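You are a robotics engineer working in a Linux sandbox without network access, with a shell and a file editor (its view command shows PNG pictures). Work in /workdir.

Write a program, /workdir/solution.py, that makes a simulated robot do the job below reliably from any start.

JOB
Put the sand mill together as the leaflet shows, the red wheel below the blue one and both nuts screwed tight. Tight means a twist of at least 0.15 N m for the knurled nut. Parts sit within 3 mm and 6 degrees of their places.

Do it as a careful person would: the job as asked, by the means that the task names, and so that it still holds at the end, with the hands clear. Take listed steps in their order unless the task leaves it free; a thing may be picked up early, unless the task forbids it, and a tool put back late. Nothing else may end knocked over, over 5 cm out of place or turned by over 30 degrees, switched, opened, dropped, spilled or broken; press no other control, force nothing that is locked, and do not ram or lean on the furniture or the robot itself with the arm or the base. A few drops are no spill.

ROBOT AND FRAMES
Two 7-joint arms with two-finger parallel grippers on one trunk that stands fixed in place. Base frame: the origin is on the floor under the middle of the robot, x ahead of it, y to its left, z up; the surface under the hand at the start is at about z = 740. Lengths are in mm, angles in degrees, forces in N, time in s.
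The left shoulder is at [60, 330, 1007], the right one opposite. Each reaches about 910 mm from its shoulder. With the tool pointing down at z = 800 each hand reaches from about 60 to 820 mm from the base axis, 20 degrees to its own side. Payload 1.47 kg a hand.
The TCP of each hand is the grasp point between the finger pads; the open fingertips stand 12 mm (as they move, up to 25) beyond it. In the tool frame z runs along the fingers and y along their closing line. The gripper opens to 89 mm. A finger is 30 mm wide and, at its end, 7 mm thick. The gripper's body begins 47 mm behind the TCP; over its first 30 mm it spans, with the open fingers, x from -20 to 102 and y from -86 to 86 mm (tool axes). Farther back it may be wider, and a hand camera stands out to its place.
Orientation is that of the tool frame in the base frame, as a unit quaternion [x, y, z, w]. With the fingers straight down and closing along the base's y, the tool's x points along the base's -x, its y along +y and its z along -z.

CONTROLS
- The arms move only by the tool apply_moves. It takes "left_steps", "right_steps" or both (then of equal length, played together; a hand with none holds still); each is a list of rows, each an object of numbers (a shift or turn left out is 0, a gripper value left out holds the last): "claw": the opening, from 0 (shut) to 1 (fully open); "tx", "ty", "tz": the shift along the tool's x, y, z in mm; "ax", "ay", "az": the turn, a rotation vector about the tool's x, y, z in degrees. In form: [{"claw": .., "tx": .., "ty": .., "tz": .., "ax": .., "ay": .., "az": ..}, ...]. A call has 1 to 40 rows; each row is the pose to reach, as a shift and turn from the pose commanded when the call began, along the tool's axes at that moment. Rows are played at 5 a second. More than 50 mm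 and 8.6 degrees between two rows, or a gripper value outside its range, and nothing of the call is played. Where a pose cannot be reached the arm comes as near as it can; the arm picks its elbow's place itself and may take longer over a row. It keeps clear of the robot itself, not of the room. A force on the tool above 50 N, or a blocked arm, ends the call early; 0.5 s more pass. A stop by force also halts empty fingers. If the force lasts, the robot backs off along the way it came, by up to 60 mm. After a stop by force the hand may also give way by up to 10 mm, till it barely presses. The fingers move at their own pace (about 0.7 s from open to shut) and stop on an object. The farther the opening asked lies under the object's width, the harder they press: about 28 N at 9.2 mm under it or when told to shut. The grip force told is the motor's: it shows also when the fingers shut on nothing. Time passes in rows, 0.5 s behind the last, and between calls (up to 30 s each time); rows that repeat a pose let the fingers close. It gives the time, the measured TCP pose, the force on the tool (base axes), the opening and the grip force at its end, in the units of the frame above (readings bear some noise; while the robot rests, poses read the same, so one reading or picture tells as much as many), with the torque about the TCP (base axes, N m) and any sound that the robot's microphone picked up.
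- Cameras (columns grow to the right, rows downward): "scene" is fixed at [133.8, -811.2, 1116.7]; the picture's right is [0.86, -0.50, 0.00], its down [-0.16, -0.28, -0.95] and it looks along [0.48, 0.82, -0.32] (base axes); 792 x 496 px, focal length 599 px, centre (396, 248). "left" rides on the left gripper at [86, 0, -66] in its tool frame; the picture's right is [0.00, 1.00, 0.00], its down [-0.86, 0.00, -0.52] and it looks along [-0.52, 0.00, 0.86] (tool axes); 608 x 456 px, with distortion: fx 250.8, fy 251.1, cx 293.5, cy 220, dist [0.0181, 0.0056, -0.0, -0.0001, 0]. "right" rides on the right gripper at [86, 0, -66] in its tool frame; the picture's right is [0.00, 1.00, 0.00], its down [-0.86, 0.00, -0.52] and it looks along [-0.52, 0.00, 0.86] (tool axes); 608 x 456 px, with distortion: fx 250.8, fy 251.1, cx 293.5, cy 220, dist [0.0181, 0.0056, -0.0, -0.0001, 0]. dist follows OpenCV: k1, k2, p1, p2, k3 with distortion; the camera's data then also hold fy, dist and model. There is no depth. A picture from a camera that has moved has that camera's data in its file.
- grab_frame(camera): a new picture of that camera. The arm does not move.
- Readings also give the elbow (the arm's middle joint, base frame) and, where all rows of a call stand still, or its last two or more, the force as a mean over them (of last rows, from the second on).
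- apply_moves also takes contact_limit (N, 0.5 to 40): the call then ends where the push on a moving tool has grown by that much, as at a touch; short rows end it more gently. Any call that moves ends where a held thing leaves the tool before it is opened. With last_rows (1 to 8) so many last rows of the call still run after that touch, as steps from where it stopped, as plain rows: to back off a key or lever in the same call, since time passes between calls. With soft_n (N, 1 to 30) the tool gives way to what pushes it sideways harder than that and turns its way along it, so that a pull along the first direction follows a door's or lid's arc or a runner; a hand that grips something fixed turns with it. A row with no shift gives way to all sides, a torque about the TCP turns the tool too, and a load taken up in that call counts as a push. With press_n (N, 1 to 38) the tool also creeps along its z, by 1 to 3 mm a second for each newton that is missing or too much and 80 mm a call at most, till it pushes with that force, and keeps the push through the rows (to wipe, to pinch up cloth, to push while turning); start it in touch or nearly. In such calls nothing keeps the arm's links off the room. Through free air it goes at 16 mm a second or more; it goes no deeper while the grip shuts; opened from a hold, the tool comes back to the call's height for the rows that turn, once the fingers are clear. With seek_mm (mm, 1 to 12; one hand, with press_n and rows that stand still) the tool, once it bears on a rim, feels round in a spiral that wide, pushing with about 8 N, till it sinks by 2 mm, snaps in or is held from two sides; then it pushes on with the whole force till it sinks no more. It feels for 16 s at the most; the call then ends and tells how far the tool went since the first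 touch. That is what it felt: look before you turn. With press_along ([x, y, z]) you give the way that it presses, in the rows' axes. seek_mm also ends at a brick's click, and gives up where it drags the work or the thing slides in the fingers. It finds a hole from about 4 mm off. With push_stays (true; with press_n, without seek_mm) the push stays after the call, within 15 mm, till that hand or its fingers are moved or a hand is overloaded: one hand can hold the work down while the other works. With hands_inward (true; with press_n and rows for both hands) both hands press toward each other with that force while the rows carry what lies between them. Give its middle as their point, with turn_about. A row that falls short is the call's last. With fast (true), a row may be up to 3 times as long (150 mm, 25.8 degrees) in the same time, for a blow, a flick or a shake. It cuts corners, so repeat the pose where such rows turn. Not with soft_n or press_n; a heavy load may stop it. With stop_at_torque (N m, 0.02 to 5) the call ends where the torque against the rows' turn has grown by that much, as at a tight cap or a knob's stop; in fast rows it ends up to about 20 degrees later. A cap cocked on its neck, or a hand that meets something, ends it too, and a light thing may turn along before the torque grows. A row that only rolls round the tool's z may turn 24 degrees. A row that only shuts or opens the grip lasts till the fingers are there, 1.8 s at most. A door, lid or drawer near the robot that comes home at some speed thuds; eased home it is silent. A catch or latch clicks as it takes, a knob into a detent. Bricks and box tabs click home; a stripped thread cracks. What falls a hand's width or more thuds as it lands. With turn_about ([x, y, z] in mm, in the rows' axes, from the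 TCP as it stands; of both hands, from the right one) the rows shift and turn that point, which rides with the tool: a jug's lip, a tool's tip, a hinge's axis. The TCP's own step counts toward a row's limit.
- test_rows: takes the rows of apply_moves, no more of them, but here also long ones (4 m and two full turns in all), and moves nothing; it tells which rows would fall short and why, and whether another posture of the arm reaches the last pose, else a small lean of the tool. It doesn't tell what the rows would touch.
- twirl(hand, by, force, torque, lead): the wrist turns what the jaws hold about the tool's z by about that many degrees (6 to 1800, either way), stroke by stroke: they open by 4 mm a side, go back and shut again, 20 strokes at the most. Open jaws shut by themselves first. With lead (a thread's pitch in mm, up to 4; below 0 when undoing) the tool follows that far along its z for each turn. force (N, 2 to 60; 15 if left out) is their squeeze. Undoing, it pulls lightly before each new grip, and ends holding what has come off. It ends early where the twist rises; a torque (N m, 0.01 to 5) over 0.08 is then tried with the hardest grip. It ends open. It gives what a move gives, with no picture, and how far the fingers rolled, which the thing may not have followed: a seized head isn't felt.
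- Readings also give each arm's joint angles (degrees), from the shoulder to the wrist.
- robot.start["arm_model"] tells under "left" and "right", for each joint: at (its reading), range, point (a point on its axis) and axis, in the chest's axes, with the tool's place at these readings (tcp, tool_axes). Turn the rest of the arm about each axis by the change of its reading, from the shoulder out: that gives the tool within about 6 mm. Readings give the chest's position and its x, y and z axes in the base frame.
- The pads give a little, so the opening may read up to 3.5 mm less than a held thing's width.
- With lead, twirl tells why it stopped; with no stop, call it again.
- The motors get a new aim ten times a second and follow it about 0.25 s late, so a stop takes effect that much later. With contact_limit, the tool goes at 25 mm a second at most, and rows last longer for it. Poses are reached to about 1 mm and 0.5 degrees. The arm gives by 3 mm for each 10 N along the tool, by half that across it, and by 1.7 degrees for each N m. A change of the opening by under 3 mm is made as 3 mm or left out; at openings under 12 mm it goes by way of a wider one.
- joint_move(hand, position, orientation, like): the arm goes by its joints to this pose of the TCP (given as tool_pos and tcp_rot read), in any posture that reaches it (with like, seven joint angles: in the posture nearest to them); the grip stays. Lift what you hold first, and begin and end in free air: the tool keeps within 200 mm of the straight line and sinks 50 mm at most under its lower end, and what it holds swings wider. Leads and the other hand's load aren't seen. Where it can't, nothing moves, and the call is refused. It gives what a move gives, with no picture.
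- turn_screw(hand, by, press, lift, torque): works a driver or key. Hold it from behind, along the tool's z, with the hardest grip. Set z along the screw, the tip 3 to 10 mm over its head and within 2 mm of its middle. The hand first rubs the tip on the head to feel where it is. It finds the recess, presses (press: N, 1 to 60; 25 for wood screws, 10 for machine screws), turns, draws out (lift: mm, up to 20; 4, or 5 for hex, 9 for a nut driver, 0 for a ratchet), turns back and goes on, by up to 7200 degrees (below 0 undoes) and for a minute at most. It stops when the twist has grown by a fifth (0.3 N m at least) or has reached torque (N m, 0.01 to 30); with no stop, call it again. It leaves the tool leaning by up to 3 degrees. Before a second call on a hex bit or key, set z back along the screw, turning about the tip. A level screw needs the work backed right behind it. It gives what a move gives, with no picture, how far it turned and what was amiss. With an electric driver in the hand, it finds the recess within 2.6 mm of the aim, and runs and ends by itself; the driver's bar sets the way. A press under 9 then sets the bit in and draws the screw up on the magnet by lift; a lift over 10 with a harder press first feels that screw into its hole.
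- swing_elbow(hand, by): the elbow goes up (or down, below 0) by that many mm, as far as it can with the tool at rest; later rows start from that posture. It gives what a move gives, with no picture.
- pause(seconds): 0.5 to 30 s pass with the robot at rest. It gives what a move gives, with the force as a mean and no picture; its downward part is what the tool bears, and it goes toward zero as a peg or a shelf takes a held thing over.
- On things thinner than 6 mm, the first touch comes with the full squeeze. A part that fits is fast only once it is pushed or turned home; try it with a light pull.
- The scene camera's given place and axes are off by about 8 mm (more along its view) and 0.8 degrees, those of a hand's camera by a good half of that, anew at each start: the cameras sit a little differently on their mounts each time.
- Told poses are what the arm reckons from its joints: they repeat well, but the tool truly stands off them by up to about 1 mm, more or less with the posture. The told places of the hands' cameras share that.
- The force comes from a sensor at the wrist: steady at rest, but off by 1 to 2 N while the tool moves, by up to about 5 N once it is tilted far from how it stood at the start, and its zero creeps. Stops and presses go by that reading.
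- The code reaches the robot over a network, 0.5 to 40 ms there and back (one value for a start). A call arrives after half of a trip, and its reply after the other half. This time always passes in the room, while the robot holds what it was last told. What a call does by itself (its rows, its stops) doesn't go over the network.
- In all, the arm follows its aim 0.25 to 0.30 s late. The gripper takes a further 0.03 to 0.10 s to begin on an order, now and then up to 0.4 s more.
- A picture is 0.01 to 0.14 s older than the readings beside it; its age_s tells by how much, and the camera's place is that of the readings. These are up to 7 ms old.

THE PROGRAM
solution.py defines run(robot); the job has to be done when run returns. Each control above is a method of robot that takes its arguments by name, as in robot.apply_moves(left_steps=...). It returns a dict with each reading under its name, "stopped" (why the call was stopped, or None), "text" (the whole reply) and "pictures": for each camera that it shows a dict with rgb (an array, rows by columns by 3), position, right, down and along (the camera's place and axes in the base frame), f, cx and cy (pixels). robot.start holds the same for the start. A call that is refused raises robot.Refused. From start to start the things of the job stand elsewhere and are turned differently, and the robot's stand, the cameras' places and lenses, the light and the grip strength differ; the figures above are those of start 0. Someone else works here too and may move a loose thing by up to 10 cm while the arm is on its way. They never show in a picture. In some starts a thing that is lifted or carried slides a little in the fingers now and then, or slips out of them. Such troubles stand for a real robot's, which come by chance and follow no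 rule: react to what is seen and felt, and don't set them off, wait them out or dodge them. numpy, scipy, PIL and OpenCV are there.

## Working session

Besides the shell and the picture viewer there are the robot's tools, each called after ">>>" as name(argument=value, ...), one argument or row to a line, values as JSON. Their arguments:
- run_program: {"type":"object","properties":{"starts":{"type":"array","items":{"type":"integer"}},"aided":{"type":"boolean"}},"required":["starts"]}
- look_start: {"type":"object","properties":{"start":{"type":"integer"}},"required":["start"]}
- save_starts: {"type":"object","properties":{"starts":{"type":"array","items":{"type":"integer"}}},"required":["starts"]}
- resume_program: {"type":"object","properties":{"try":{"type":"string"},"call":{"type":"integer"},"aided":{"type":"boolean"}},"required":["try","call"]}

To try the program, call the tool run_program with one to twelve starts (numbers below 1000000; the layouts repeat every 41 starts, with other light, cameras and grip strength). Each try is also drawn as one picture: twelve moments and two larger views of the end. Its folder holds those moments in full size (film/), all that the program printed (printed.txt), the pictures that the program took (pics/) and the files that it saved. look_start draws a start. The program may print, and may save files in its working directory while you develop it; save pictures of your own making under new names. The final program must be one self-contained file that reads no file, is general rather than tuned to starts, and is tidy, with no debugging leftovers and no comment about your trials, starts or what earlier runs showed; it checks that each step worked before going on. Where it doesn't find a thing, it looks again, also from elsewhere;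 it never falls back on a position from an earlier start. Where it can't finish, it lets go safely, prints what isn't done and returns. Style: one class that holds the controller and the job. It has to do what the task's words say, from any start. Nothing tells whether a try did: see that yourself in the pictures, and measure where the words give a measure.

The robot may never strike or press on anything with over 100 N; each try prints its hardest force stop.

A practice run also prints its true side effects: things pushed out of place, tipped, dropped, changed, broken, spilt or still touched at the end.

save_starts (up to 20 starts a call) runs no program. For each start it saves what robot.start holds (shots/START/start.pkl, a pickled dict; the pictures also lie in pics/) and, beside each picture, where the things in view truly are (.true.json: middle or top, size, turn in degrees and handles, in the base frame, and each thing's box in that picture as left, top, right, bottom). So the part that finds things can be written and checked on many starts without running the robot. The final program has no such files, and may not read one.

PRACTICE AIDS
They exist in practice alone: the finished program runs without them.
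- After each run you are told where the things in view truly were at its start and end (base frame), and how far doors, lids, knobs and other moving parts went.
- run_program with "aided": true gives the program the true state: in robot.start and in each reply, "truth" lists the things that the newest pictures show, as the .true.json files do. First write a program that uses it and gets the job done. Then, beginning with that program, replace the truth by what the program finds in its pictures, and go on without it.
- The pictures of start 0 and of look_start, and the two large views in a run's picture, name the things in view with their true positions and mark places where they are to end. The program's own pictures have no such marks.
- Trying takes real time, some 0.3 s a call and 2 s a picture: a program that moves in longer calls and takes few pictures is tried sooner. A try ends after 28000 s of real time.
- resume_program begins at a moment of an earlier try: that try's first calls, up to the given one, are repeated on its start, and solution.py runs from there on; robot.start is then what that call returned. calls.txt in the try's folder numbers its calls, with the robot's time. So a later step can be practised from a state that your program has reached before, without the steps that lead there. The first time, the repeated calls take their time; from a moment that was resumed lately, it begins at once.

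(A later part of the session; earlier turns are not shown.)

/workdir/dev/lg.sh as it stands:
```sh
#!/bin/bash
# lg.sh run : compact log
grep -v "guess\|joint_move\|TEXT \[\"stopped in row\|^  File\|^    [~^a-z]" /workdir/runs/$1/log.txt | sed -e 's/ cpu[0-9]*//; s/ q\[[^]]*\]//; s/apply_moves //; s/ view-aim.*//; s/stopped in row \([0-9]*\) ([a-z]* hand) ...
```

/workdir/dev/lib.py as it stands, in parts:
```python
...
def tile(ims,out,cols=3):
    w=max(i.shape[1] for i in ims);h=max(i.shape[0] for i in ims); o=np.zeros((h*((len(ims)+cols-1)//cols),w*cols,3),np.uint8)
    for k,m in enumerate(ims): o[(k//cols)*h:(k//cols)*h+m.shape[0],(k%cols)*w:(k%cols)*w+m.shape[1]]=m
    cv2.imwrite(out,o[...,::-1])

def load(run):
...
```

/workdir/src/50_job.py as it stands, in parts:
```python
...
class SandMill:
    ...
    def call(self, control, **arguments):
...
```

>>> run_program(
  starts=[2,13,1,5,9,8,22,24,7,36,3,27],
)

```text
start 2: the program ran to its end; ended at 741 s after 311 calls; force stops 0; side effects: none; picture: runs/021_start2/film.png
truly, at the start (base frame, mm): mill base middle [719.0, 15.0, 751.0], turned -85.0 degrees; catch tub middle [507.0, -330.0, 755.0], turned 2.0 degrees; mill side middle [692.0, 265.0, 847.0], turned -90.0 degrees; mill side middle [692.0, 195.0, 847.0], turned -90.0 degrees; paddle wheel middle [499.0, 327.0, 768.0], turned -38.0 degrees; paddle wheel middle [561.0, 100.0, 768.0], turned -99.0 degrees; mill bridge middle [622.0, -247.0, 763.0], turned -86.0 degrees; mill funnel middle [759.0, -222.0, 771.0], turned 83.0 degrees; mill sieve middle [751.0, -375.0, 750.0], turned 143.0 degrees; knurled nut middle [548.0, -30.0, 746.0], turned -152.0 degrees; knurled nut middle [469.0, -75.0, 746.0], turned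 152.0 degrees
truly, at the end (base frame, mm): mill base middle [590.0, 1.0, 751.0], turned -86.0 degrees; catch tub middle [580.0, 0.0, 772.0], turned -176.0 degrees; mill side middle [592.0, -40.0, 847.0], turned -86.0 degrees; mill side middle [586.0, 43.0, 847.0], turned -86.0 degrees; paddle wheel middle [560.0, -2.0, 824.0], turned 94.0 degrees; paddle wheel middle [603.0, 2.0, 884.0], turned 94.0 degrees; mill bridge middle [607.0, 2.0, 932.0], turned -87.0 degrees; mill funnel middle [592.0, 1.0, 954.0], turned 41.0 degrees; mill sieve middle [592.0, 1.0, 986.0], turned 163.0 degrees; knurled nut middle [628.0, -38.0, 943.0], turned -98.0 degrees; knurled nut middle [623.0, 45.0, 943.0], turned -97.0 degrees
The sand mill is built, and both nuts are tight.
t 741.2 cpu 48 pics 75

start 13: the program ran to its end; ended at 622 s after 391 calls; force stops 0; side effects: mill base on the floor; mill side1 on the floor; mill side0 is still touched; picture: runs/021_start13/film.png
truly, at the start (base frame, mm): mill base middle [696.0, 112.0, 751.0], turned -95.0 degrees; catch tub middle [471.0, -121.0, 755.0], turned -51.0 degrees; mill side middle [692.0, 315.0, 847.0], turned -90.0 degrees; mill side middle [692.0, 245.0, 847.0], turned -90.0 degrees; paddle wheel middle [440.0, 175.0, 768.0], turned -60.0 degrees; paddle wheel middle [631.0, 383.0, 768.0], turned -17.0 degrees; mill bridge middle [620.0, -160.0, 763.0], turned -87.0 degrees; mill funnel middle [530.0, -20.0, 771.0], turned -12.0 degrees; mill sieve middle [779.0, -173.0, 750.0], turned -63.0 degrees; knurled nut middle [697.0, -57.0, 746.0], turned 11.0 degrees; knurled nut middle [491.0, -264.0, 746.0], turned -49.0 degrees
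truly, at the end (base frame, mm): mill base middle [334.0, 477.0, 11.0], turned 52.0 degrees; mill side middle [301.0, 499.0, 986.0], turned 40.0 degrees; mill side middle [209.0, 349.0, 6.0], turned -32.0 degrees; paddle wheel middle [440.0, 175.0, 768.0], turned -60.0 degrees; paddle wheel middle [631.0, 383.0, 768.0], turned -17.0 degrees; mill bridge middle [620.0, -160.0, 763.0], turned -87.0 degrees; mill funnel middle [530.0, -20.0, 771.0], turned -12.0 degrees; mill sieve middle [779.0, -173.0, 750.0], turned -63.0 degrees; knurled nut middle [697.0, -57.0, 746.0], turned 11.0 degrees; knurled nut middle [491.0, -264.0, 746.0], turned -49.0 degrees
Setback: the side 2 can't be lined up with its seat
Setback: the mill isn't where it was
Setback: the mill isn't where it was
Setback: the mill isn't where it was
Setback: the mill isn't where it was
Setback: the mill isn't where it was
Setback: the mill isn't where it was
Setback: the mill isn't where it was
Setback: the mill isn't where it was
Setback: the mill isn't where it was
Setback: no hand can bring the side 2 to its seat
Setback: no hand can bring the side 2 to its seat
Setback: no hand can bring the side 2 to its seat
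Setback: no hand can bring the side 2 to its seat
Setback: no hand can bring the side 2 to its seat
Not in place: side 2, red wheel, blue wheel, bridge, nut 1, nut 2, funnel, sieve
t 621.8 cpu 91 pics 153

start 1: the program ran to its end; ended at 758 s after 297 calls; force stops 0; side effects: none; picture: runs/021_start1/film.png
truly, at the start (base frame, mm): mill base middle [583.0, 4.0, 751.0], turned -178.0 degrees; catch tub middle [567.0, -400.0, 755.0], turned -67.0 degrees; mill side middle [692.0, 315.0, 847.0], turned -90.0 degrees; mill side middle [692.0, 245.0, 847.0], turned -90.0 degrees; paddle wheel middle [430.0, 313.0, 768.0], turned 94.0 degrees; paddle wheel middle [594.0, 393.0, 768.0], turned 75.0 degrees; mill bridge middle [613.0, -150.0, 763.0], turned -89.0 degrees; mill funnel middle [671.0, -326.0, 759.0], turned -10.0 degrees; mill sieve middle [481.0, -191.0, 750.0], turned 38.0 degrees; knurled nut middle [692.0, 122.0, 746.0], turned -178.0 degrees; knurled nut middle [757.0, 8.0, 746.0], turned 97.0 degrees
truly, at the end (base frame, mm): mill base middle [583.0, 4.0, 751.0], turned -177.0 degrees; catch tub middle [583.0, 15.0, 772.0], turned 3.0 degrees; mill side middle [542.0, 2.0, 848.0], turned -177.0 degrees; mill side middle [624.0, 7.0, 848.0], turned -177.0 degrees; paddle wheel middle [582.0, 34.0, 824.0], turned -177.0 degrees; paddle wheel middle [584.0, -9.0, 884.0], turned -177.0 degrees; mill bridge middle [584.0, -13.0, 932.0], turned -177.0 degrees; mill funnel middle [583.0, 2.0, 954.0], turned 179.0 degrees; mill sieve middle [583.0, 2.0, 986.0], turned 179.0 degrees; knurled nut middle [544.0, -34.0, 943.0], turned 26.0 degrees; knurled nut middle [626.0, -30.0, 943.0], turned -38.0 degrees
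The sand mill is built, and both nuts are tight.
t 758.1 cpu 50 pics 72

start 5: the program ran to its end; ended at 782 s after 451 calls; force stops 0; side effects: mill tub is still touched; picture: runs/021_start5/film.png
truly, at the start (base frame, mm): mill base middle [464.0, 119.0, 751.0], turned -91.0 degrees; catch tub middle [392.0, -154.0, 755.0], turned 7.0 degrees; mill side middle [542.0, 315.0, 847.0], turned -90.0 degrees; mill side middle [542.0, 245.0, 847.0], turned -90.0 degrees; paddle wheel middle [305.0, 369.0, 768.0], turned -87.0 degrees; paddle wheel middle [411.0, 290.0, 779.0], turned -90.0 degrees; mill bridge middle [470.0, -160.0, 763.0], turned -87.0 degrees; mill funnel middle [592.0, -35.0, 771.0], turned 26.0 degrees; mill sieve middle [378.0, -371.0, 750.0], turned 126.0 degrees; knurled nut middle [323.0, -238.0, 746.0], turned -44.0 degrees; knurled nut middle [395.0, -21.0, 746.0], turned 153.0 degrees
truly, at the end (base frame, mm): mill base middle [457.0, 108.0, 751.0], turned -88.0 degrees; catch tub middle [294.0, -507.0, 1066.0], turned 50.0 degrees; mill side middle [542.0, 315.0, 847.0], turned -90.0 degrees; mill side middle [542.0, 245.0, 847.0], turned -90.0 degrees; paddle wheel middle [305.0, 369.0, 768.0], turned -87.0 degrees; paddle wheel middle [411.0, 290.0, 779.0], turned -90.0 degrees; mill bridge middle [470.0, -160.0, 763.0], turned -87.0 degrees; mill funnel middle [592.0, -35.0, 771.0], turned 26.0 degrees; mill sieve middle [380.0, -372.0, 750.0], turned 126.0 degrees; knurled nut middle [323.0, -238.0, 746.0], turned -44.0 degrees; knurled nut middle [395.0, -21.0, 746.0], turned 153.0 degrees
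Setback: the tub doesn't go home
Setback: the tub doesn't go home
Setback: the mill isn't where it was
Setback: the tub doesn't go home
Setback: the mill isn't where it was
Setback: the tub has slipped out of the fingers
Setback: the mill isn't where it was
Setback: it found no way there; nothing moved
Setback: it found no way there; nothing moved
Setback: something lies where the tub was to be set down
Setback: the mill isn't where it was
Setback: the mill isn't where it was
Setback: something lies where the tub was to be set down
Setback: something lies where the tub was to be set down
Setback: something lies where the tub was to be set down
Not in place: tub, side 1, side 2, red wheel, blue wheel, bridge, nut 1, nut 2, funnel, sieve
t 781.5 cpu 73 pics 140

start 9: the program ran to its end; ended at 706 s after 286 calls; force stops 0; side effects: none; picture: runs/021_start9/film.png
truly, at the start (base frame, mm): mill base middle [520.0, 140.0, 751.0], turned 96.0 degrees; catch tub middle [665.0, 117.0, 755.0], turned -158.0 degrees; mill side middle [642.0, 365.0, 847.0], turned -90.0 degrees; mill side middle [642.0, 295.0, 847.0], turned -90.0 degrees; paddle wheel middle [439.0, 340.0, 779.0], turned -90.0 degrees; paddle wheel middle [511.0, 340.0, 779.0], turned -90.0 degrees; mill bridge middle [575.0, -137.0, 762.0], turned -83.0 degrees; mill funnel middle [496.0, -338.0, 771.0], turned -3.0 degrees; mill sieve middle [487.0, -253.0, 750.0], turned -64.0 degrees; knurled nut middle [694.0, -75.0, 746.0], turned 86.0 degrees; knurled nut middle [476.0, -29.0, 746.0], turned -31.0 degrees
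truly, at the end (base frame, mm): mill base middle [520.0, 140.0, 751.0], turned 97.0 degrees; mill side middle [516.0, 181.0, 848.0], turned 96.0 degrees; mill side middle [526.0, 99.0, 848.0], turned 96.0 degrees; paddle wheel middle [550.0, 143.0, 824.0], turned -83.0 degrees; paddle wheel middle [508.0, 138.0, 884.0], turned -83.0 degrees; mill bridge middle [503.0, 138.0, 932.0], turned 97.0 degrees; mill funnel middle [519.0, 140.0, 954.0], turned 173.0 degrees; mill sieve middle [519.0, 140.0, 987.0], turned -141.0 degrees; knurled nut middle [490.0, 96.0, 943.0], turned -41.0 degrees; knurled nut middle [480.0, 176.0, 943.0], turned -84.0 degrees
The sand mill is built, and both nuts are tight.
t 705.9 cpu 44 pics 72

start 8: the program ran to its end; ended at 309 s after 167 calls; force stops 0; side effects: none; picture: runs/021_start8/film.png
truly, at the start (base frame, mm): mill base middle [572.0, 65.0, 751.0], turned -169.0 degrees; catch tub middle [445.0, -178.0, 755.0], turned 110.0 degrees; mill side middle [642.0, 265.0, 847.0], turned -90.0 degrees; mill side middle [642.0, 195.0, 847.0], turned -90.0 degrees; paddle wheel middle [401.0, 8.0, 768.0], turned 48.0 degrees; paddle wheel middle [406.0, 330.0, 772.0], turned 70.0 degrees; mill bridge middle [564.0, -245.0, 763.0], turned -90.0 degrees; mill funnel middle [789.0, -294.0, 771.0], turned -89.0 degrees; mill sieve middle [557.0, -101.0, 750.0], turned -22.0 degrees; knurled nut middle [416.0, -372.0, 746.0], turned -109.0 degrees; knurled nut middle [659.0, -401.0, 746.0], turned 160.0 degrees
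truly, at the end (base frame, mm): mill base middle [572.0, 65.0, 751.0], turned -169.0 degrees; catch tub middle [720.0, -169.0, 755.0], turned 140.0 degrees; mill side middle [642.0, 265.0, 847.0], turned -90.0 degrees; mill side middle [642.0, 195.0, 847.0], turned -90.0 degrees; paddle wheel middle [401.0, 8.0, 768.0], turned 48.0 degrees; paddle wheel middle [406.0, 330.0, 772.0], turned 70.0 degrees; mill bridge middle [564.0, -245.0, 763.0], turned -90.0 degrees; mill funnel middle [789.0, -294.0, 771.0], turned -89.0 degrees; mill sieve middle [557.0, -101.0, 750.0], turned -22.0 degrees; knurled nut middle [416.0, -372.0, 746.0], turned -109.0 degrees; knurled nut middle [659.0, -401.0, 746.0], turned 160.0 degrees
Setback: the base, the sides or the leaflet can't be made out
Setback: the tub isn't between the pads
Setback: it found no way there; nothing moved
Setback: it found no way there; nothing moved
Setback: it found no way there; nothing moved
Setback: it found no way there; nothing moved
Setback: it found no way there; nothing moved
Setback: it found no way there; nothing moved
Setback: it found no way there; nothing moved
Setback: it found no way there; nothing moved
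Setback: it found no way there; nothing moved
Setback: it found no way there; nothing moved
Not in place: tub, side 1, side 2, red wheel, blue wheel, bridge, nut 1, nut 2, funnel, sieve
t 309.3 cpu 48 pics 60

start 22: the program ran to its end; ended at 940 s after 415 calls; force stops 0; side effects: none; picture: runs/021_start22/film.png
truly, at the start (base frame, mm): mill base middle [679.0, -29.0, 751.0], turned -25.0 degrees; catch tub middle [755.0, -256.0, 755.0], turned -136.0 degrees; mill side middle [692.0, 215.0, 847.0], turned -90.0 degrees; mill side middle [692.0, 145.0, 847.0], turned -90.0 degrees; paddle wheel middle [452.0, 2.0, 768.0], turned -34.0 degrees; paddle wheel middle [497.0, 194.0, 774.0], turned 171.0 degrees; mill bridge middle [620.0, -260.0, 763.0], turned -87.0 degrees; mill funnel middle [626.0, -443.0, 771.0], turned -103.0 degrees; mill sieve middle [515.0, -202.0, 750.0], turned -61.0 degrees; knurled nut middle [684.0, -270.0, 746.0], turned -35.0 degrees; knurled nut middle [738.0, -167.0, 746.0], turned -110.0 degrees
truly, at the end (base frame, mm): mill base middle [580.0, 21.0, 751.0], turned -25.0 degrees; catch tub middle [576.0, 12.0, 772.0], turned -115.0 degrees; mill side middle [617.0, 3.0, 847.0], turned -25.0 degrees; mill side middle [542.0, 38.0, 847.0], turned -26.0 degrees; paddle wheel middle [567.0, -6.0, 824.0], turned 155.0 degrees; paddle wheel middle [586.0, 33.0, 884.0], turned 155.0 degrees; mill bridge middle [588.0, 37.0, 932.0], turned -25.0 degrees; mill funnel middle [581.0, 23.0, 954.0], turned 169.0 degrees; mill sieve middle [582.0, 23.0, 986.0], turned 21.0 degrees; knurled nut middle [558.0, 71.0, 943.0], turned 101.0 degrees; knurled nut middle [633.0, 36.0, 943.0], turned -109.0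 degrees
Setback: the side 1 doesn't go home
Setback: the funnel isn't between the pads
The sand mill is built, and both nuts are tight.
t 939.8 cpu 51 pics 101

start 24: the program ran to its end; ended at 863 s after 477 calls; force stops 0; side effects: none; picture: runs/021_start24/film.png
truly, at the start (base frame, mm): mill base middle [576.0, -13.0, 751.0], turned -5.0 degrees; catch tub middle [590.0, -352.0, 755.0], turned -177.0 degrees; mill side middle [542.0, 215.0, 847.0], turned -90.0 degrees; mill side middle [542.0, 145.0, 847.0], turned -90.0 degrees; paddle wheel middle [389.0, -105.0, 768.0], turned -82.0 degrees; paddle wheel middle [345.0, 91.0, 768.0], turned -156.0 degrees; mill bridge middle [473.0, -258.0, 763.0], turned -91.0 degrees; mill funnel middle [575.0, -259.0, 771.0], turned -161.0 degrees; mill sieve middle [332.0, -351.0, 750.0], turned 23.0 degrees; knurled nut middle [422.0, -8.0, 746.0], turned -128.0 degrees; knurled nut middle [342.0, -465.0, 746.0], turned -3.0 degrees
truly, at the end (base frame, mm): mill base middle [576.0, -13.0, 751.0], turned -4.0 degrees; catch tub middle [575.0, -24.0, 772.0], turned 86.0 degrees; mill side middle [618.0, -17.0, 847.0], turned -3.0 degrees; mill side middle [535.0, -12.0, 847.0], turned -4.0 degrees; paddle wheel middle [574.0, -44.0, 824.0], turned 177.0 degrees; paddle wheel middle [578.0, -1.0, 884.0], turned -4.0 degrees; mill bridge middle [578.0, 3.0, 932.0], turned -4.0 degrees; mill funnel middle [575.0, -259.0, 771.0], turned -161.0 degrees; mill sieve middle [332.0, -351.0, 750.0], turned 23.0 degrees; knurled nut middle [422.0, -8.0, 746.0], turned -128.0 degrees; knurled nut middle [342.0, -465.0, 746.0], turned -3.0 degrees
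Setback: the side 1 doesn't go home
Setback: it found no way there; nothing moved
Setback: no hand can bring the nut 1 to its seat
Setback: no hand can bring the nut 1 to its seat
Setback: no hand can bring the nut 1 to its seat
Setback: no hand can bring the nut 1 to its seat
Setback: no hand can bring the nut 1 to its seat
Setback: no hand can bring the nut 1 to its seat
Setback: no hand can bring the nut 1 to its seat
Setback: no hand can bring the nut 1 to its seat
Setback: no hand can bring the nut 1 to its seat
Setback: no hand can bring the nut 1 to its seat
Not in place: nut 1, nut 2, funnel, sieve
t 863.4 cpu 85 pics 159

start 7: the program ran to its end; ended at 1174 s after 696 calls; force stops 0; side effects: mill base on the floor; mill side0 on the floor; mill side1 on the floor; picture: runs/021_start7/film.png
truly, at the start (base frame, mm): mill base middle [680.0, 50.0, 751.0], turned 46.0 degrees; catch tub middle [807.0, -339.0, 755.0], turned -29.0 degrees; mill side middle [692.0, 265.0, 847.0], turned -90.0 degrees; mill side middle [692.0, 195.0, 847.0], turned -90.0 degrees; paddle wheel middle [438.0, 185.0, 768.0], turned -67.0 degrees; paddle wheel middle [475.0, 322.0, 768.0], turned -115.0 degrees; mill bridge middle [620.0, -210.0, 763.0], turned -87.0 degrees; mill funnel middle [457.0, -159.0, 771.0], turned -73.0 degrees; mill sieve middle [523.0, -43.0, 750.0], turned -2.0 degrees; knurled nut middle [535.0, -126.0, 746.0], turned -44.0 degrees; knurled nut middle [692.0, -123.0, 746.0], turned 59.0 degrees
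truly, at the end (base frame, mm): mill base middle [363.0, 401.0, 11.0], turned 150.0 degrees; mill side middle [237.0, 486.0, 162.0], turned 27.0 degrees; mill side middle [29.0, 356.0, 6.0], turned 134.0 degrees; paddle wheel middle [438.0, 185.0, 768.0], turned -67.0 degrees; paddle wheel middle [475.0, 322.0, 768.0], turned -115.0 degrees; mill bridge middle [620.0, -210.0, 763.0], turned -87.0 degrees; mill funnel middle [457.0, -159.0, 771.0], turned -73.0 degrees; mill sieve middle [523.0, -43.0, 750.0], turned -2.0 degrees; knurled nut middle [535.0, -126.0, 746.0], turned -44.0 degrees; knurled nut middle [692.0, -123.0, 746.0], turned 59.0 degrees
Setback: the side 2 doesn't go home
Setback: the side 2 doesn't go home
Setback: the side 2 doesn't go home
Setback: the side 2 can't be lined up with its seat
Setback: the side 2 doesn't go home
Setback: the side 2 doesn't go home
Setback: the side 2 doesn't go home
Setback: the side 2 doesn't go home
Setback: the side 2 doesn't go home
Setback: the side 2 can't be lined up with its seat
Setback: the mill isn't where it was
Setback: the mill isn't where it was
Setback: no hand can bring the side 2 to its seat
Setback: no hand can bring the side 2 to its seat
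Setback: no hand can bring the side 2 to its seat
Setback: the side 2 has slipped out of the fingers
Not in place: side 2, red wheel, blue wheel, bridge, nut 1, nut 2, funnel, sieve
t 1173.9 cpu 68 pics 186

start 36: the program ran to its end; ended at 818 s after 348 calls; force stops 0; side effects: none; picture: runs/021_start36/film.png
truly, at the start (base frame, mm): mill base middle [637.0, -63.0, 751.0], turned -4.0 degrees; catch tub middle [783.0, -402.0, 755.0], turned 41.0 degrees; mill side middle [642.0, 215.0, 847.0], turned -90.0 degrees; mill side middle [642.0, 145.0, 847.0], turned -90.0 degrees; paddle wheel middle [515.0, 110.0, 768.0], turned -8.0 degrees; paddle wheel middle [420.0, -14.0, 768.0], turned -46.0 degrees; mill bridge middle [570.0, -298.0, 763.0], turned -81.0 degrees; mill funnel middle [679.0, -240.0, 771.0], turned 12.0 degrees; mill sieve middle [403.0, -250.0, 750.0], turned 104.0 degrees; knurled nut middle [853.0, -250.0, 746.0], turned 68.0 degrees; knurled nut middle [629.0, -480.0, 746.0], turned 85.0 degrees
truly, at the end (base frame, mm): mill base middle [581.0, -48.0, 751.0], turned -2.0 degrees; catch tub middle [581.0, -58.0, 772.0], turned 88.0 degrees; mill side middle [623.0, -50.0, 847.0], turned -2.0 degrees; mill side middle [540.0, -48.0, 847.0], turned -2.0 degrees; paddle wheel middle [580.0, -78.0, 824.0], turned -2.0 degrees; paddle wheel middle [581.0, -35.0, 884.0], turned 178.0 degrees; mill bridge middle [583.0, -31.0, 932.0], turned -2.0 degrees; mill funnel middle [582.0, -46.0, 954.0], turned 59.0 degrees; mill sieve middle [582.0, -46.0, 986.0], turned -18.0 degrees; knurled nut middle [624.0, -13.0, 943.0], turned -101.0 degrees; knurled nut middle [541.0, -11.0, 943.0], turned 46.0 degrees
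Setback: the blue wheel has slipped out of the fingers
The sand mill is built, and both nuts are tight.
t 818.2 cpu 56 pics 89

start 3: the program ran to its end; ended at 1170 s after 726 calls; force stops 0; side effects: mill side1 is still touched; picture: runs/021_start3/film.png
truly, at the start (base frame, mm): mill base middle [631.0, 122.0, 751.0], turned 3.0 degrees; catch tub middle [497.0, -95.0, 755.0], turned -52.0 degrees; mill side middle [692.0, 365.0, 847.0], turned -90.0 degrees; mill side middle [692.0, 295.0, 847.0], turned -90.0 degrees; paddle wheel middle [463.0, 107.0, 768.0], turned -176.0 degrees; paddle wheel middle [690.0, 452.0, 768.0], turned -95.0 degrees; mill bridge middle [626.0, -139.0, 763.0], turned -84.0 degrees; mill funnel middle [746.0, -94.0, 771.0], turned -43.0 degrees; mill sieve middle [691.0, -259.0, 750.0], turned 57.0 degrees; knurled nut middle [577.0, -6.0, 746.0], turned -153.0 degrees; knurled nut middle [792.0, 27.0, 746.0], turned -151.0 degrees
truly, at the end (base frame, mm): mill base middle [632.0, 122.0, 751.0], turned 4.0 degrees; catch tub middle [633.0, 112.0, 772.0], turned -175.0 degrees; mill side middle [692.0, 365.0, 847.0], turned -90.0 degrees; mill side middle [302.0, 501.0, 990.0], turned 40.0 degrees; paddle wheel middle [463.0, 107.0, 768.0], turned -176.0 degrees; paddle wheel middle [690.0, 452.0, 768.0], turned -95.0 degrees; mill bridge middle [626.0, -139.0, 763.0], turned -84.0 degrees; mill funnel middle [746.0, -94.0, 771.0], turned -43.0 degrees; mill sieve middle [691.0, -259.0, 750.0], turned 57.0 degrees; knurled nut middle [577.0, -6.0, 746.0], turned -153.0 degrees; knurled nut middle [792.0, 27.0, 746.0], turned -151.0 degrees
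Setback: the side 1 can't be lined up with its seat
Setback: the side 1 can't be lined up with its seat
Setback: the side 1 can't be lined up with its seat
Setback: the side 1 doesn't go home
Setback: the side 1 doesn't go home
Setback: the side 1 doesn't go home
Setback: the side 1 doesn't go home
Setback: the side 1 doesn't go home
Setback: the side 1 doesn't go home
Setback: the side 1 doesn't go home
Setback: the side 1 can't be lined up with its seat
Setback: the side 1 can't be lined up with its seat
Setback: no hand can bring the side 1 to its seat
Setback: no hand can bring the side 1 to its seat
Setback: no hand can bring the side 1 to its seat
Not in place: side 1, side 2, red wheel, blue wheel, bridge, nut 1, nut 2, funnel, sieve
t 1169.6 cpu 65 pics 196

start 27: the program ran to its end; ended at 778 s after 333 calls; force stops 0; side effects: none; picture: runs/021_start27/film.png
truly, at the start (base frame, mm): mill base middle [480.0, -14.0, 751.0], turned 85.0 degrees; catch tub middle [637.0, -44.0, 755.0], turned -93.0 degrees; mill side middle [642.0, 265.0, 847.0], turned -90.0 degrees; mill side middle [642.0, 195.0, 847.0], turned -90.0 degrees; paddle wheel middle [399.0, 141.0, 768.0], turned 119.0 degrees; paddle wheel middle [639.0, 352.0, 768.0], turned -90.0 degrees; mill bridge middle [570.0, -210.0, 763.0], turned -87.0 degrees; mill funnel middle [813.0, -249.0, 771.0], turned 9.0 degrees; mill sieve middle [488.0, -325.0, 750.0], turned -87.0 degrees; knurled nut middle [501.0, -192.0, 746.0], turned 3.0 degrees; knurled nut middle [665.0, 131.0, 746.0], turned 101.0 degrees
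truly, at the end (base frame, mm): mill base middle [480.0, -14.0, 751.0], turned 84.0 degrees; mill side middle [485.0, 27.0, 847.0], turned 84.0 degrees; mill side middle [477.0, -55.0, 847.0], turned 84.0 degrees; paddle wheel middle [510.0, -16.0, 824.0], turned 84.0 degrees; paddle wheel middle [468.0, -13.0, 884.0], turned -95.0 degrees; mill bridge middle [464.0, -12.0, 932.0], turned 85.0 degrees; mill funnel middle [479.0, -13.0, 954.0], turned -77.0 degrees; mill sieve middle [480.0, -14.0, 986.0], turned 12.0 degrees; knurled nut middle [441.0, -51.0, 943.0], turned 49.0 degrees; knurled nut middle [449.0, 30.0, 943.0], turned 81.0 degrees
Setback: a part has come out of its seat
Not in place: tub
t 778.4 cpu 50 pics 92
```

```bash
cd /workdir
dev/lg.sh 021_start13 240 | awk '/plan side 1/{c++} c>=2' | awk '/SETBACK/{s++} s<1' | grep -v "look" | sed -e "s/, 'press_along': [^]]*\]//" | cut -c1-180 | head -120
```

```text
plan side 1 left 4.65 [ 709.21 245.04 959.88 -179.92 0.15 0.17] [ 643.44 159.21 925.24 -179.83 7.38 0.07] True
 follow 0.92 0.92 [ 0.07 -0.26 -0.07]
 grip [ 0.36 -0.01 0.1 -0.1 -0.09 0.01] 0.92
 mill [-0.54 -0.65 0.01 -0. 0. -0.14] 0.87
 off [ -0.33 0.67 -13.66] [-0.1 -0.27 -0.13]
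 #86 142.9s l n2 pos[642.9, 159.3, 947.4] F[-0.5, -0.1, -0.9] M[-0.01, -0.06, 0.0] w12.0/27.6 miss[ 0.33 -0.47 0.06][0.01 0.28 0.13]
 follow 0.92 0.92 [-0.19 0.08 -0.01]
 grip [ 0.1 0.01 0.05 0.02 -0.1 0.03] 0.92
 mill [ 0.37 0.23 0.02 -0. 0. 0.07] 0.85
 off [-0.28 0.13 -0.01] [-0.12 -0.41 -0.03]
 #88 143.8s l n1 pos[642.6, 160.4, 946.3] F[-0.3, 0.1, -0.8] M[-0.03, -0.05, -0.01] w12.0/28.0 miss[0.31 0.5 0.91][0.04 0.38 0.02]
 lag [-0.02 0.97]
 #89 144.6s l n1 pos[642.3, 158.6, 944.2] F[-0.2, 0.0, -0.9] M[-0.02, -0.04, -0.01] w12.0/27.6 miss[-0.01 -0.33 0.31][0.04 0.38 0.02]
 lag [-0.32 -0.83]
 #90 145.3s l n1 pos[642.8, 160.5, 942.4] F[-0.3, 0.0, -1.0] M[-0.01, -0.06, 0.0] w12.0/28.0 miss[0.18 0.75 0.01][0.04 0.38 0.02]
 lag [0.18 1.07]
 #91 147.7s l n8 {'contact_limit': 6} pos[643.1, 159.5, 925.7] F[-0.2, -0.1, 0.6] M[-0.01, 0.02, -0.01] w12.0/27.8 STOP8 touch
 short [0.48 0.07 0.31]
 #92 148.8s l n2 pos[643.1, 159.5, 925.7] F[-0.3, -0.2, 0.3] M[0.02, -0.05, -0.01] w21.7/0.0 miss[0. 0. 0.][-0. -0. -0.]
 #93 149.9s l n3 pos[642.6, 159.6, 960.5] F[-0.4, -0.1, -0.1] M[0.0, -0.07, 0.0] w21.7/0.0 miss[-0.57 0.1 -0.2 ][-0. -0.11 -0. ]
 mill [-0.25 0.22 0.01 0. 0.02 -0.03] 0.88
 follow 0.96 0.96 [0.01 0.35 0.04]
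 placed side 1 [-0.16 0.15 0.03] 0.21 0.96
plan side 2 left 5.3 [707.09 315.2 924.92 180. 0.22 -0. ] [636.96 76.8 925.14 179.84 -7.58 0. ] True
 #95 151.3s l n2 pos[642.6, 159.5, 960.7] F[-0.1, 0.0, 0.1] M[-0.01, -0.02, 0.0] w21.7/0.0 miss[-0.57 0. 0. ][-0.01 -0.23 -0. ]
 follow 0.92 0.92 [ 2.31 -0.04 -0.01]
 sight [ 2.31 -0.04 -0.01] [ 0.09 0.06 -0.25] 0.92
 #99 156.0s l n1 pos[709.5, 314.9, 980.1] F[-0.3, -0.1, 0.0] M[0.0, -0.04, 0.0] w21.7/0.0 miss[-0.14 0.17 0.21][-0.21 -0.06 -0.12]
 #100 158.7s l n2 {'contact_limit': 6} pos[709.6, 315.0, 924.9] F[-0.3, -0.1, 0.3] M[0.0, -0.05, 0.01] w21.7/0.0 miss[0.02 0.18 0.01][-0.21 0.05 -0.23]
 #101 159.8s l n2 pos[709.6, 315.0, 925.0] F[-0.5, 0.1, 0.4] M[-0.04, -0.03, 0.0] w12.0/28.0 miss[0.02 0.18 0.11][-0.21 -0.06 -0.23]
 #102 161.0s l n3 pos[709.3, 315.1, 960.0] F[-0.2, 0.5, -0.4] M[-0.08, -0.04, -0.01] w12.0/28.4 miss[-0.28 0.28 0.11][-0.21 0.05 -0.23]
 follow 0.83 0.65 [15.58 -0.46 -1.73]
 grip [-0.59 0.06 -0.12 0.03 -0.03 0.07] 0.83
plan side 2 left 4.64 [ 709.58 314.82 959.89 -179.91 0.17 0.1 ] [637.55 76.81 925.02 179.81 -7.47 0.05] True
 follow 0.81 0.83 [ 6.53 0.4 -0.7 ]
 grip [ 0.13 0.03 -0.01 0.25 0.02 -0.05] 0.81
 mill [-0.07 -0.17 0.11 -0. -0.02 -0.03] 0.77
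 off [ -0.96 0.84 -14.88] [-0.15 0.12 -0.04]
 #108 166.9s l n2 pos[638.8, 75.8, 961.7] F[-1.6, 0.9, 18.3] M[0.07, 0.21, 0.0] w12.0/27.8 miss[ 1.56 -1.14 14.68][-0.1 -0.8 0.02]
 follow 0.77 0.83 [ 7.56 0.51 -1.8 ]
 grip [ 0.13 -0.05 0.01 0.24 -0.02 -0.02] 0.77
 mill [ 0.41 -0.49 0.02 0.01 0.01 -0.12] 0.87
 off [ -2.3 0.7 -14.67] [-0.17 0.69 -0.2 ]
 #110 168.2s l n2 pos[639.3, 76.5, 956.5] F[-1.2, 1.6, 28.6] M[0.09, 0.04, -0.04] w12.0/27.7 miss[ 2.8 -0. 9.47][-0.43 -0.66 0.15]
 follow 0.75 0.83 [-1.51 1.17 -1.98]
 grip [ 0.07 0.2 -0. 0.33 -0.03 0. ] 0.75
 mill [0.06 0.22 0.03 0.01 0.01 0.03] 0.86
 off [-2.61 0.14 -9.48] [ 0.02 0.55 -0.22]
 #112 169.2s l n1 pos[638.3, 76.7, 947.8] F[2.4, 0.2, 28.4] M[0.13, -0.04, 0.06] w12.0/27.9 miss[1.61 0.06 0.78][ 0.15 -0.33 -0.11]
 follow 0.91 0.91 [ 1.9 -0.42 -0.2 ]
 grip [ 1.05 0.04 0.11 -0.08 0.31 0.05] 0.91
 mill [-0.28 -0.13 0.02 0.01 0.01 0.03] 0.88
 off [-2.74 0.37 -0.66] [-0.12 0.61 0.13]
 #114 170.2s l n1 pos[637.5, 77.0, 946.8] F[7.4, -0.3, 26.8] M[0.13, -0.22, -0.04] w12.0/27.3 miss[ 1.94 -0.07 -0.34][-0.07 -0.63 -0.07]
```

```bash
cd /workdir && dev/lg.sh 021_start13 240 | awk '/#114/{c++} c>=1' | head -24 | cut -c1-170; S=608 C=2 python dev/ov.py 021_start13 103 107 109 113
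```

```text
 #114 170.2s l n1 pos[637.5, 77.0, 946.8] F[7.4, -0.3, 26.8] M[0.13, -0.22, -0.04] w12.0/27.3 miss[ 1.94 -0.07 -0.34][-0.07 -0.63 -0.07]
SETBACK the side 2 can't be lined up with its seat
 #118 look right v34
 #120 look right v35
 #122 look right v36
 TEXT ['heard: thud, thud, thud, thud'] miss[-0.4 -0.7 0.1][0.13 0.09 0.08]
 #124 look right v37
 #126 look right v38
 mill [-2.81 1.65 0. 0. -0. 0.69] 0.09
 mill [-0.28 8.45 -0.01 0. -0. 1.95] 0.27
 #128 look right v39
 #130 look right v40
 #132 look right v41
 #134 look right v42
 #136 look right v43
 mill [-2.81 1.65 0. 0. -0. 0.69] 0.09
 mill [-0.28 8.45 -0.01 0. -0. 1.95] 0.27
plan side 2 left 5.5 [ 300. 500. 1090. 76.07 163.14 -0. ] [635.56 77.07 925.14 179.08 -7.59 -0.44] True
 #140 look left v44
 follow 0.6 0.86 [18.78 -4.63 -1.9 ]
 grip [-3.42 -0.2 1.07 -1.13 7.89 -0.13] 0.86
 mill [-14.83 -10.92 0.01 0. 0. 0.7 ] 0.19
SETBACK the mill isn't where it was
 #144 look right v45
```

View /workdir/v/a.png

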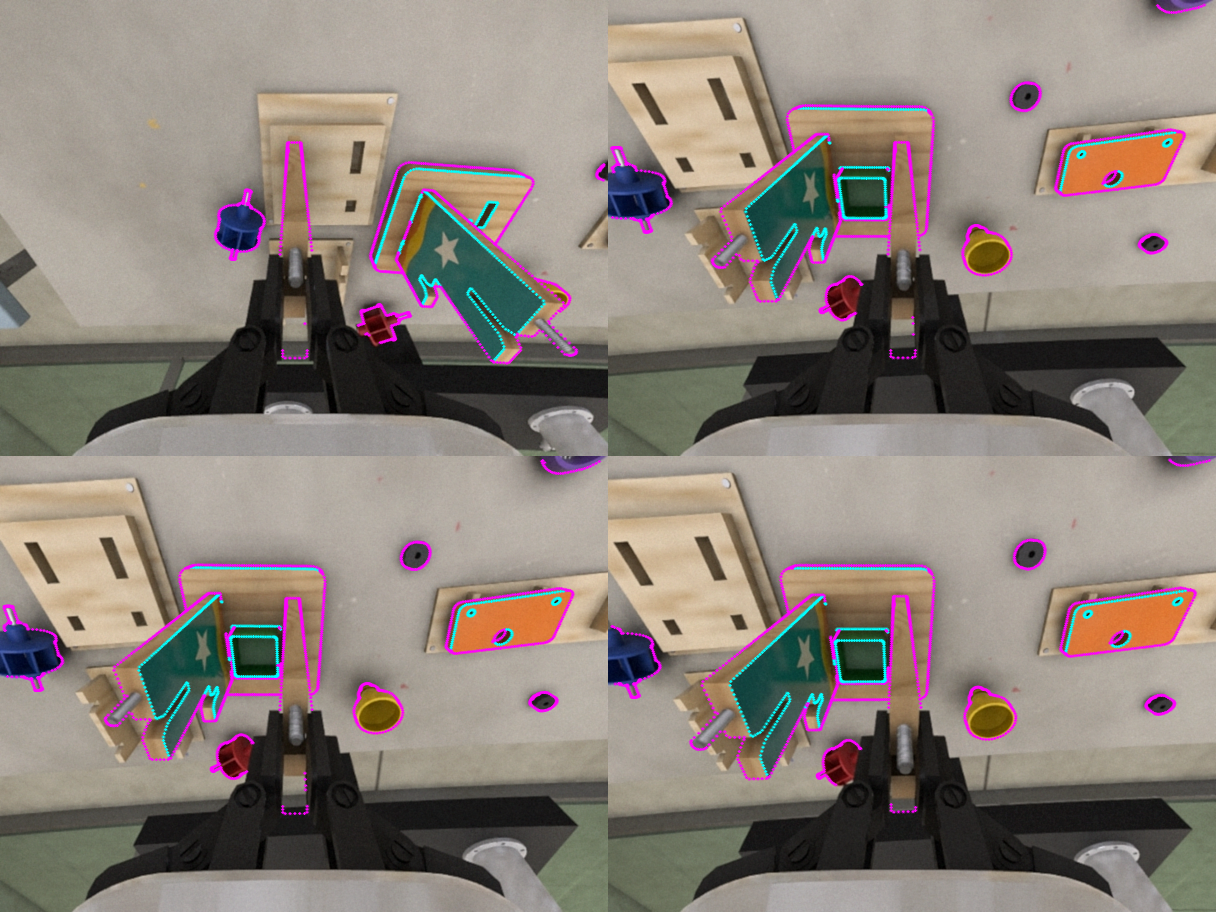

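```bash
cd /workdir && cat > dev/crop.py <<'EOF'
"""crop.py run x0 y0 x1 y1 scale call... : raw crops side by side"""
from lib import *
d=load(sys.argv[1]); x0,y0,x1,y1=map(int,sys.argv[2:6]); sc=float(sys.argv[6]); ims=[]
for c in sys.argv[7:]:
    v=d['view']([p['call'] for p in d['pics']].index(int(c)))
    ims.append(cv2.resize(np.clip(v.rgb*(185/np.percentile(v.rgb,80)),0,255).astype(np.uint8)[y0:y1,x0:x1],None,fx=sc,fy=sc,interpolation=cv2.INTER_CUBIC))
tile(ims,'/workdir/v/a.png',len(ims))
EOF
grep "look left" runs/021_start13/log.txt | sed -n 12,24p | cut -c1-30 | tr '\n' ' '; python dev/crop.py 021_start13 260 120 330 380 3 81 85 103 107 109 113
```

```text
  #61 look left v19 view-aim [   #64 look left v20 view-aim [   #66 look left v21 view-aim [   #73 look left v22 view-aim [   #77 look left v23 view-aim [   #82 look left v24 view-aim [   #85 look left v25 view-aim [   #87 look left v26 view-aim [   #94 look left v27 view-aim [   #98 look left v28 view-aim [   #103 look left v29 view-aim    #107 look left v30 view-aim    #109 look left v31 view-aim  Traceback (most recent call last):
  File "/workdir/dev/crop.py", line 5, in <module>
    v=d['view']([p['call'] for p in d['pics']].index(int(c)))
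                ~~~~~~~~~~~~~~~~~~~~~~~~~~~~~~~~~~~~^^^^^^^^
ValueError: 81 is not in list
```

View /workdir/v/a.png

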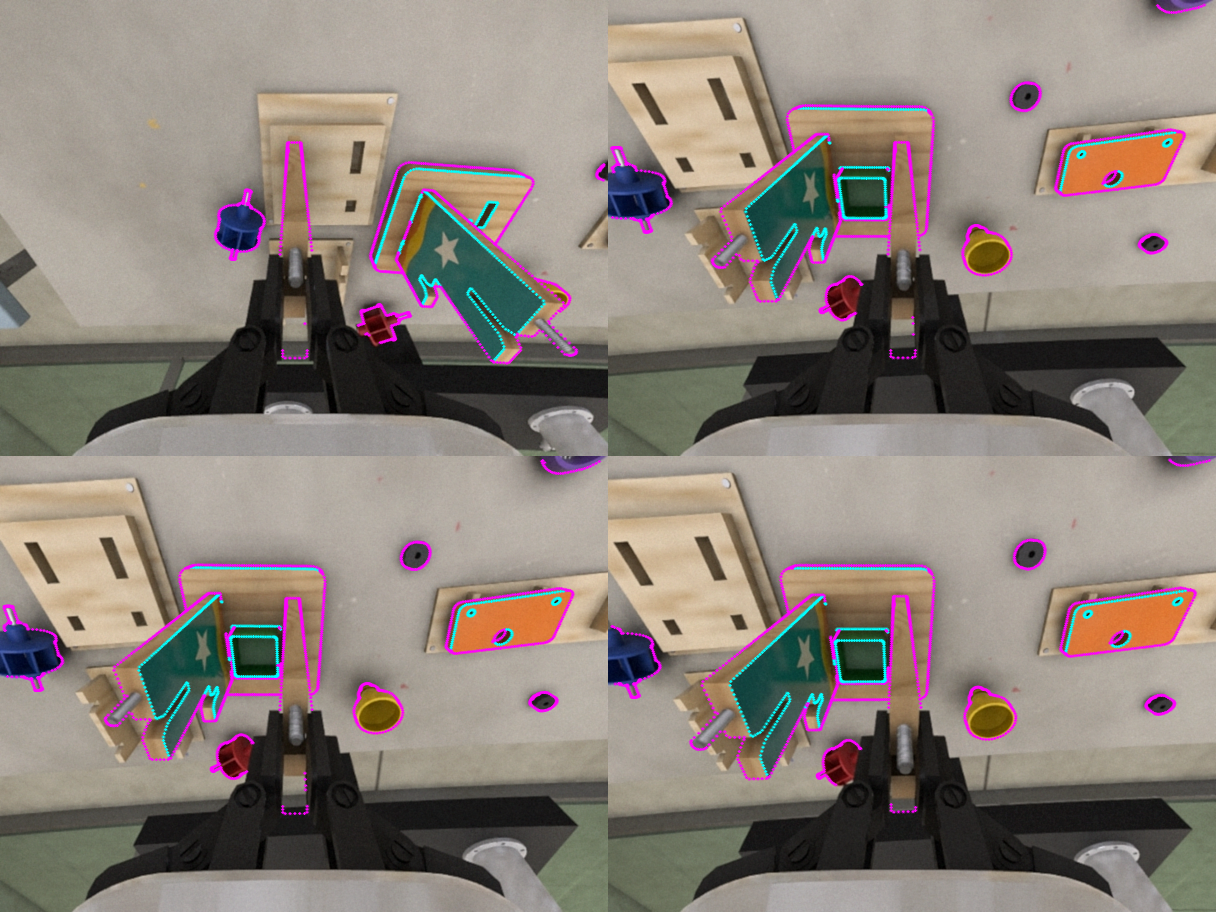

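```bash
cd /workdir && python dev/crop.py 021_start13 260 120 330 380 3 82 85 103 107 109 113
```

```text
(no output)
```

View /workdir/v/a.png

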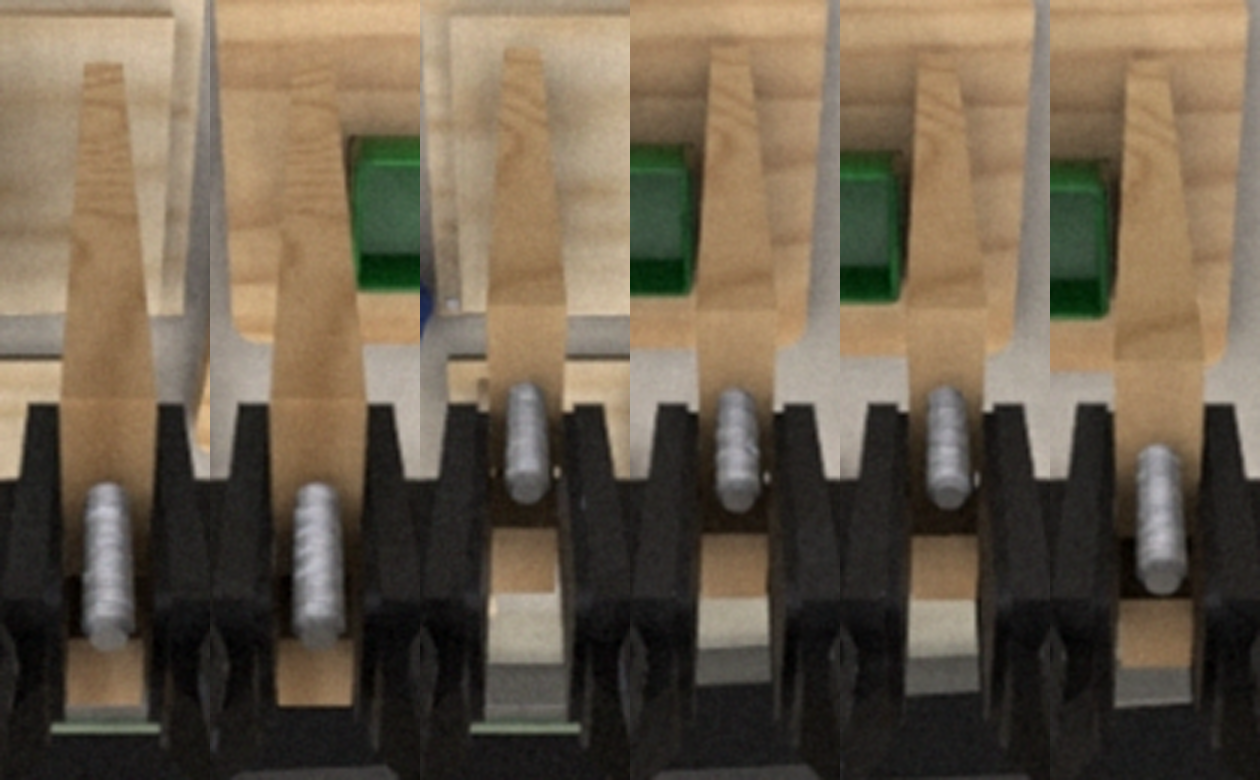

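```bash
cd /workdir && cat > dev/sl.sh <<'EOF'
#!/bin/bash
# sl.sh run 'from-regex' nth lines : short log from the nth match on
/workdir/dev/lg.sh $1 400 | sed -e "s/, 'press_along': [^]]*\]//; s/ miss\[.*//; s/ M\[[^]]*\]//; s/{'contact_limit': \([0-9]*\)}/CL\1/; s/ look \([lr]\)[a-z]* v[0-9]*/ look \1/" | awk -v n=${3:-1} "/$2/{c++} c>=n" | grep -v "${X:-bearer\| lag}" | head -${4:-50} | cut -c1-${W:-130}
EOF
chmod +x dev/sl.sh; for s in 3 22; do echo == $s; dev/sl.sh 021_start$s "plan side 1" 1 36; done
```

```text
== 3
plan side 1 left 5.35 [709.97 294.33 924.92 180. -0.12 0. ] [ 588.05 136.48 924.92 -123.03 -131.4 -0. ] True
 #63 117.1s l n2 pos[631.2, 116.4, 825.6] F[-0.3, 0.2, 0.1] w20.8/0.1
 #66 look l
 follow 0.98 0.98 [-1.24 -1.2 -0.04]
 sight [-1.24 -1.2 -0.04] [-0.11 0.23 0.05] 0.98
 #67 121.8s l n1 pos[709.5, 293.1, 979.8] F[-0.4, 0.2, 0.5] w20.8/0.0
 #68 124.6s l n2 CL6 pos[709.0, 293.4, 924.7] F[-0.5, 0.1, 0.3] w20.8/0.0
 #69 125.7s l n2 pos[709.0, 293.5, 925.2] F[-0.6, 0.1, 1.1] w11.9/25.5
 #70 126.9s l n3 pos[708.9, 293.6, 960.2] F[0.0, 0.0, -0.6] w11.9/6.6
 #71 look l
 follow 0.83 0.89 [ 7.91 0.06 -0.26]
 grip [-0.35 0.11 -0.02 0.02 0.14 0.04] 0.83
plan side 1 left 4.64 [709.4 293.46 959.81 179.89 -0.04 -0.37] [587.91 136.82 924.9 122.9 131.36 -0.13] True
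 #74 look l
 follow 0.73 0.9 [-3.23 6.7 -3.82]
 grip [-1.01 0.17 3.15 1.04 2.77 -0.02] 0.9
 mill [-0.31 -0.37 0.03 -0. 0. -0.02] 0.89
plan side 1 left 4.63 [587.91 136.82 959.9 122.9 131.36 -0.13] [587.33 137.59 927.99 121.06 129.31 -1.88] True
 #76 look l
 follow 0.94 0.94 [ 0.05 -0.24 0.08]
 grip [-0.48 0.02 -0.09 -0.01 0.08 0.03] 0.94
 mill [-0.07 0.12 0.03 -0. 0. -0.02] 0.91
 off [ 0.51 0.5 -12.82] [-0.3 0.1 0.26]
 #77 133.5s l n2 pos[588.9, 138.2, 958.1] F[-1.3, 1.0, 10.2] w11.9/26.1
 #78 look l
 follow 0.84 0.88 [-2.4 -4.35 -1.98]
 grip [-0.69 0.06 -0.07 0.7 -0.26 -0.02] 0.84
 mill [ 0.07 0.12 0.01 -0. 0. -0.02] 0.91
 off [-1.72 0.83 -8.33] [ 0.21 -0.26 0.21]
 #79 134.6s l n1 pos[588.9, 138.5, 957.8] F[-1.6, 1.0, 18.9] w12.4/25.9
 #80 look l
 follow 0.61 0.9 [-2.14 -5.17 -3.89]
 grip [-0.08 0.35 4.62 1.04 -1.61 -0.12] 0.9
 mill [-0.25 0.03 0.01 -0. 0. -0.01] 0.92
plan side 1 left 4.62 [588.9 138.5 957.8 120.06 128.51 -1.06] [586.35 139.19 932.37 121.25 129.3 1.97] True
 #82 look l
== 22
plan side 1 left 5.43 [ 710.23 144.87 927.15 -179.3 -0.24 -15.69] [ 549.91 54.24 927.18 -146.59 -94. -12.82] True
 #77 138.2s l n2 pos[299.7, 500.0, 1090.0] F[0.2, 0.1, 0.2] w20.8/0.1
 #82 look l
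 follow 0.98 0.98 [-1.44 -0.32 -0. ]
 sight [-1.44 -0.32 -0. ] [-0.19 -0. -0.03] 0.98
 #83 150.7s l n1 pos[699.5, 144.5, 980.4] F[-0.3, -0.3, 0.0] w20.8/0.1
 #84 153.5s l n2 CL6 pos[708.7, 145.2, 927.0] F[0.0, 0.0, 0.2] w20.8/0.0
 #85 154.7s l n2 pos[708.7, 145.2, 927.0] F[-0.3, -0.1, 0.3] w12.0/27.6
 #86 156.0s l n3 pos[708.4, 144.7, 961.9] F[-0.1, -0.1, -1.1] w12.0/27.9
 #87 look l
 follow 1.0 1.0 [ 0.59 -0.14 -0.01]
 grip [ 0. -0.25 -0.05 -0.11 0.21 -0.13] 1.0
plan side 1 left 4.72 [708.79 145.1 962.15 179.13 0.23 15.67] [ 550.14 54.14 927.13 -146.72 -93.86 -12.47] True
 #90 look l
 follow 0.82 0.77 [ 6.59 12.76 -4.71]
 grip [-0.07 0.06 0. 0.03 0.18 -0.05] 0.82
 mill [-0.1 -0.37 -0.01 -0. 0. -0.11] 0.9
 off [ 0.03 -0.11 -13.26] [ 0.08 0.07 -0.13]
 #91 160.9s l n2 pos[550.0, 53.8, 949.3] F[-0.3, -0.3, 0.5] w12.0/28.1
 #92 look l
 follow 0.86 0.86 [ 0.63 1.37 -0.09]
 grip [ 0.29 0.04 0.02 0.03 0.42 -0.06] 0.86
 mill [ 0.16 -0.27 -0.03 -0. 0. -0.01] 0.9
 off [-0.18 -0.36 -0.19] [-0.33 0.13 -0.15]
 #93 162.0s l n1 pos[550.3, 54.1, 949.2] F[-0.4, 1.5, 2.9] w12.0/28.0
 #94 162.8s l n1 pos[550.8, 54.0, 949.4] F[0.6, 2.4, 6.6] w12.0/27.7
 #95 163.6s l n1 pos[551.5, 54.2, 949.1] F[0.1, 4.8, 15.2] w12.0/27.5
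 #96 164.8s l n9 CL6 pos[553.0, 53.0, 948.4] F[0.0, -0.4, -0.7] w12.0/27.8 STOP4 touch
 short [ 3.18 -0.44 21.29]
 #97 173.2s l n39 {'press_n': 6} pos[554.0, 52.7, 944.6] F[-0.5, -1.2, 5.0] w12.0/27.7
 short [ 4.18 -0.74 17.49]
 #98 173.9s l n1 pos[553.6, 53.8, 949.4] F[-0.4, -0.1, -1.0] w12.0/27.7
 #99 look l
 follow 0.86 0.86 [-0.54 0.62 0.01]
 grip [ 0.28 0.04 0.02 0.29 0.02 -0.02] 0.86
 mill [-0.19 0.02 -0. -0. -0. -0.04] 0.93
```

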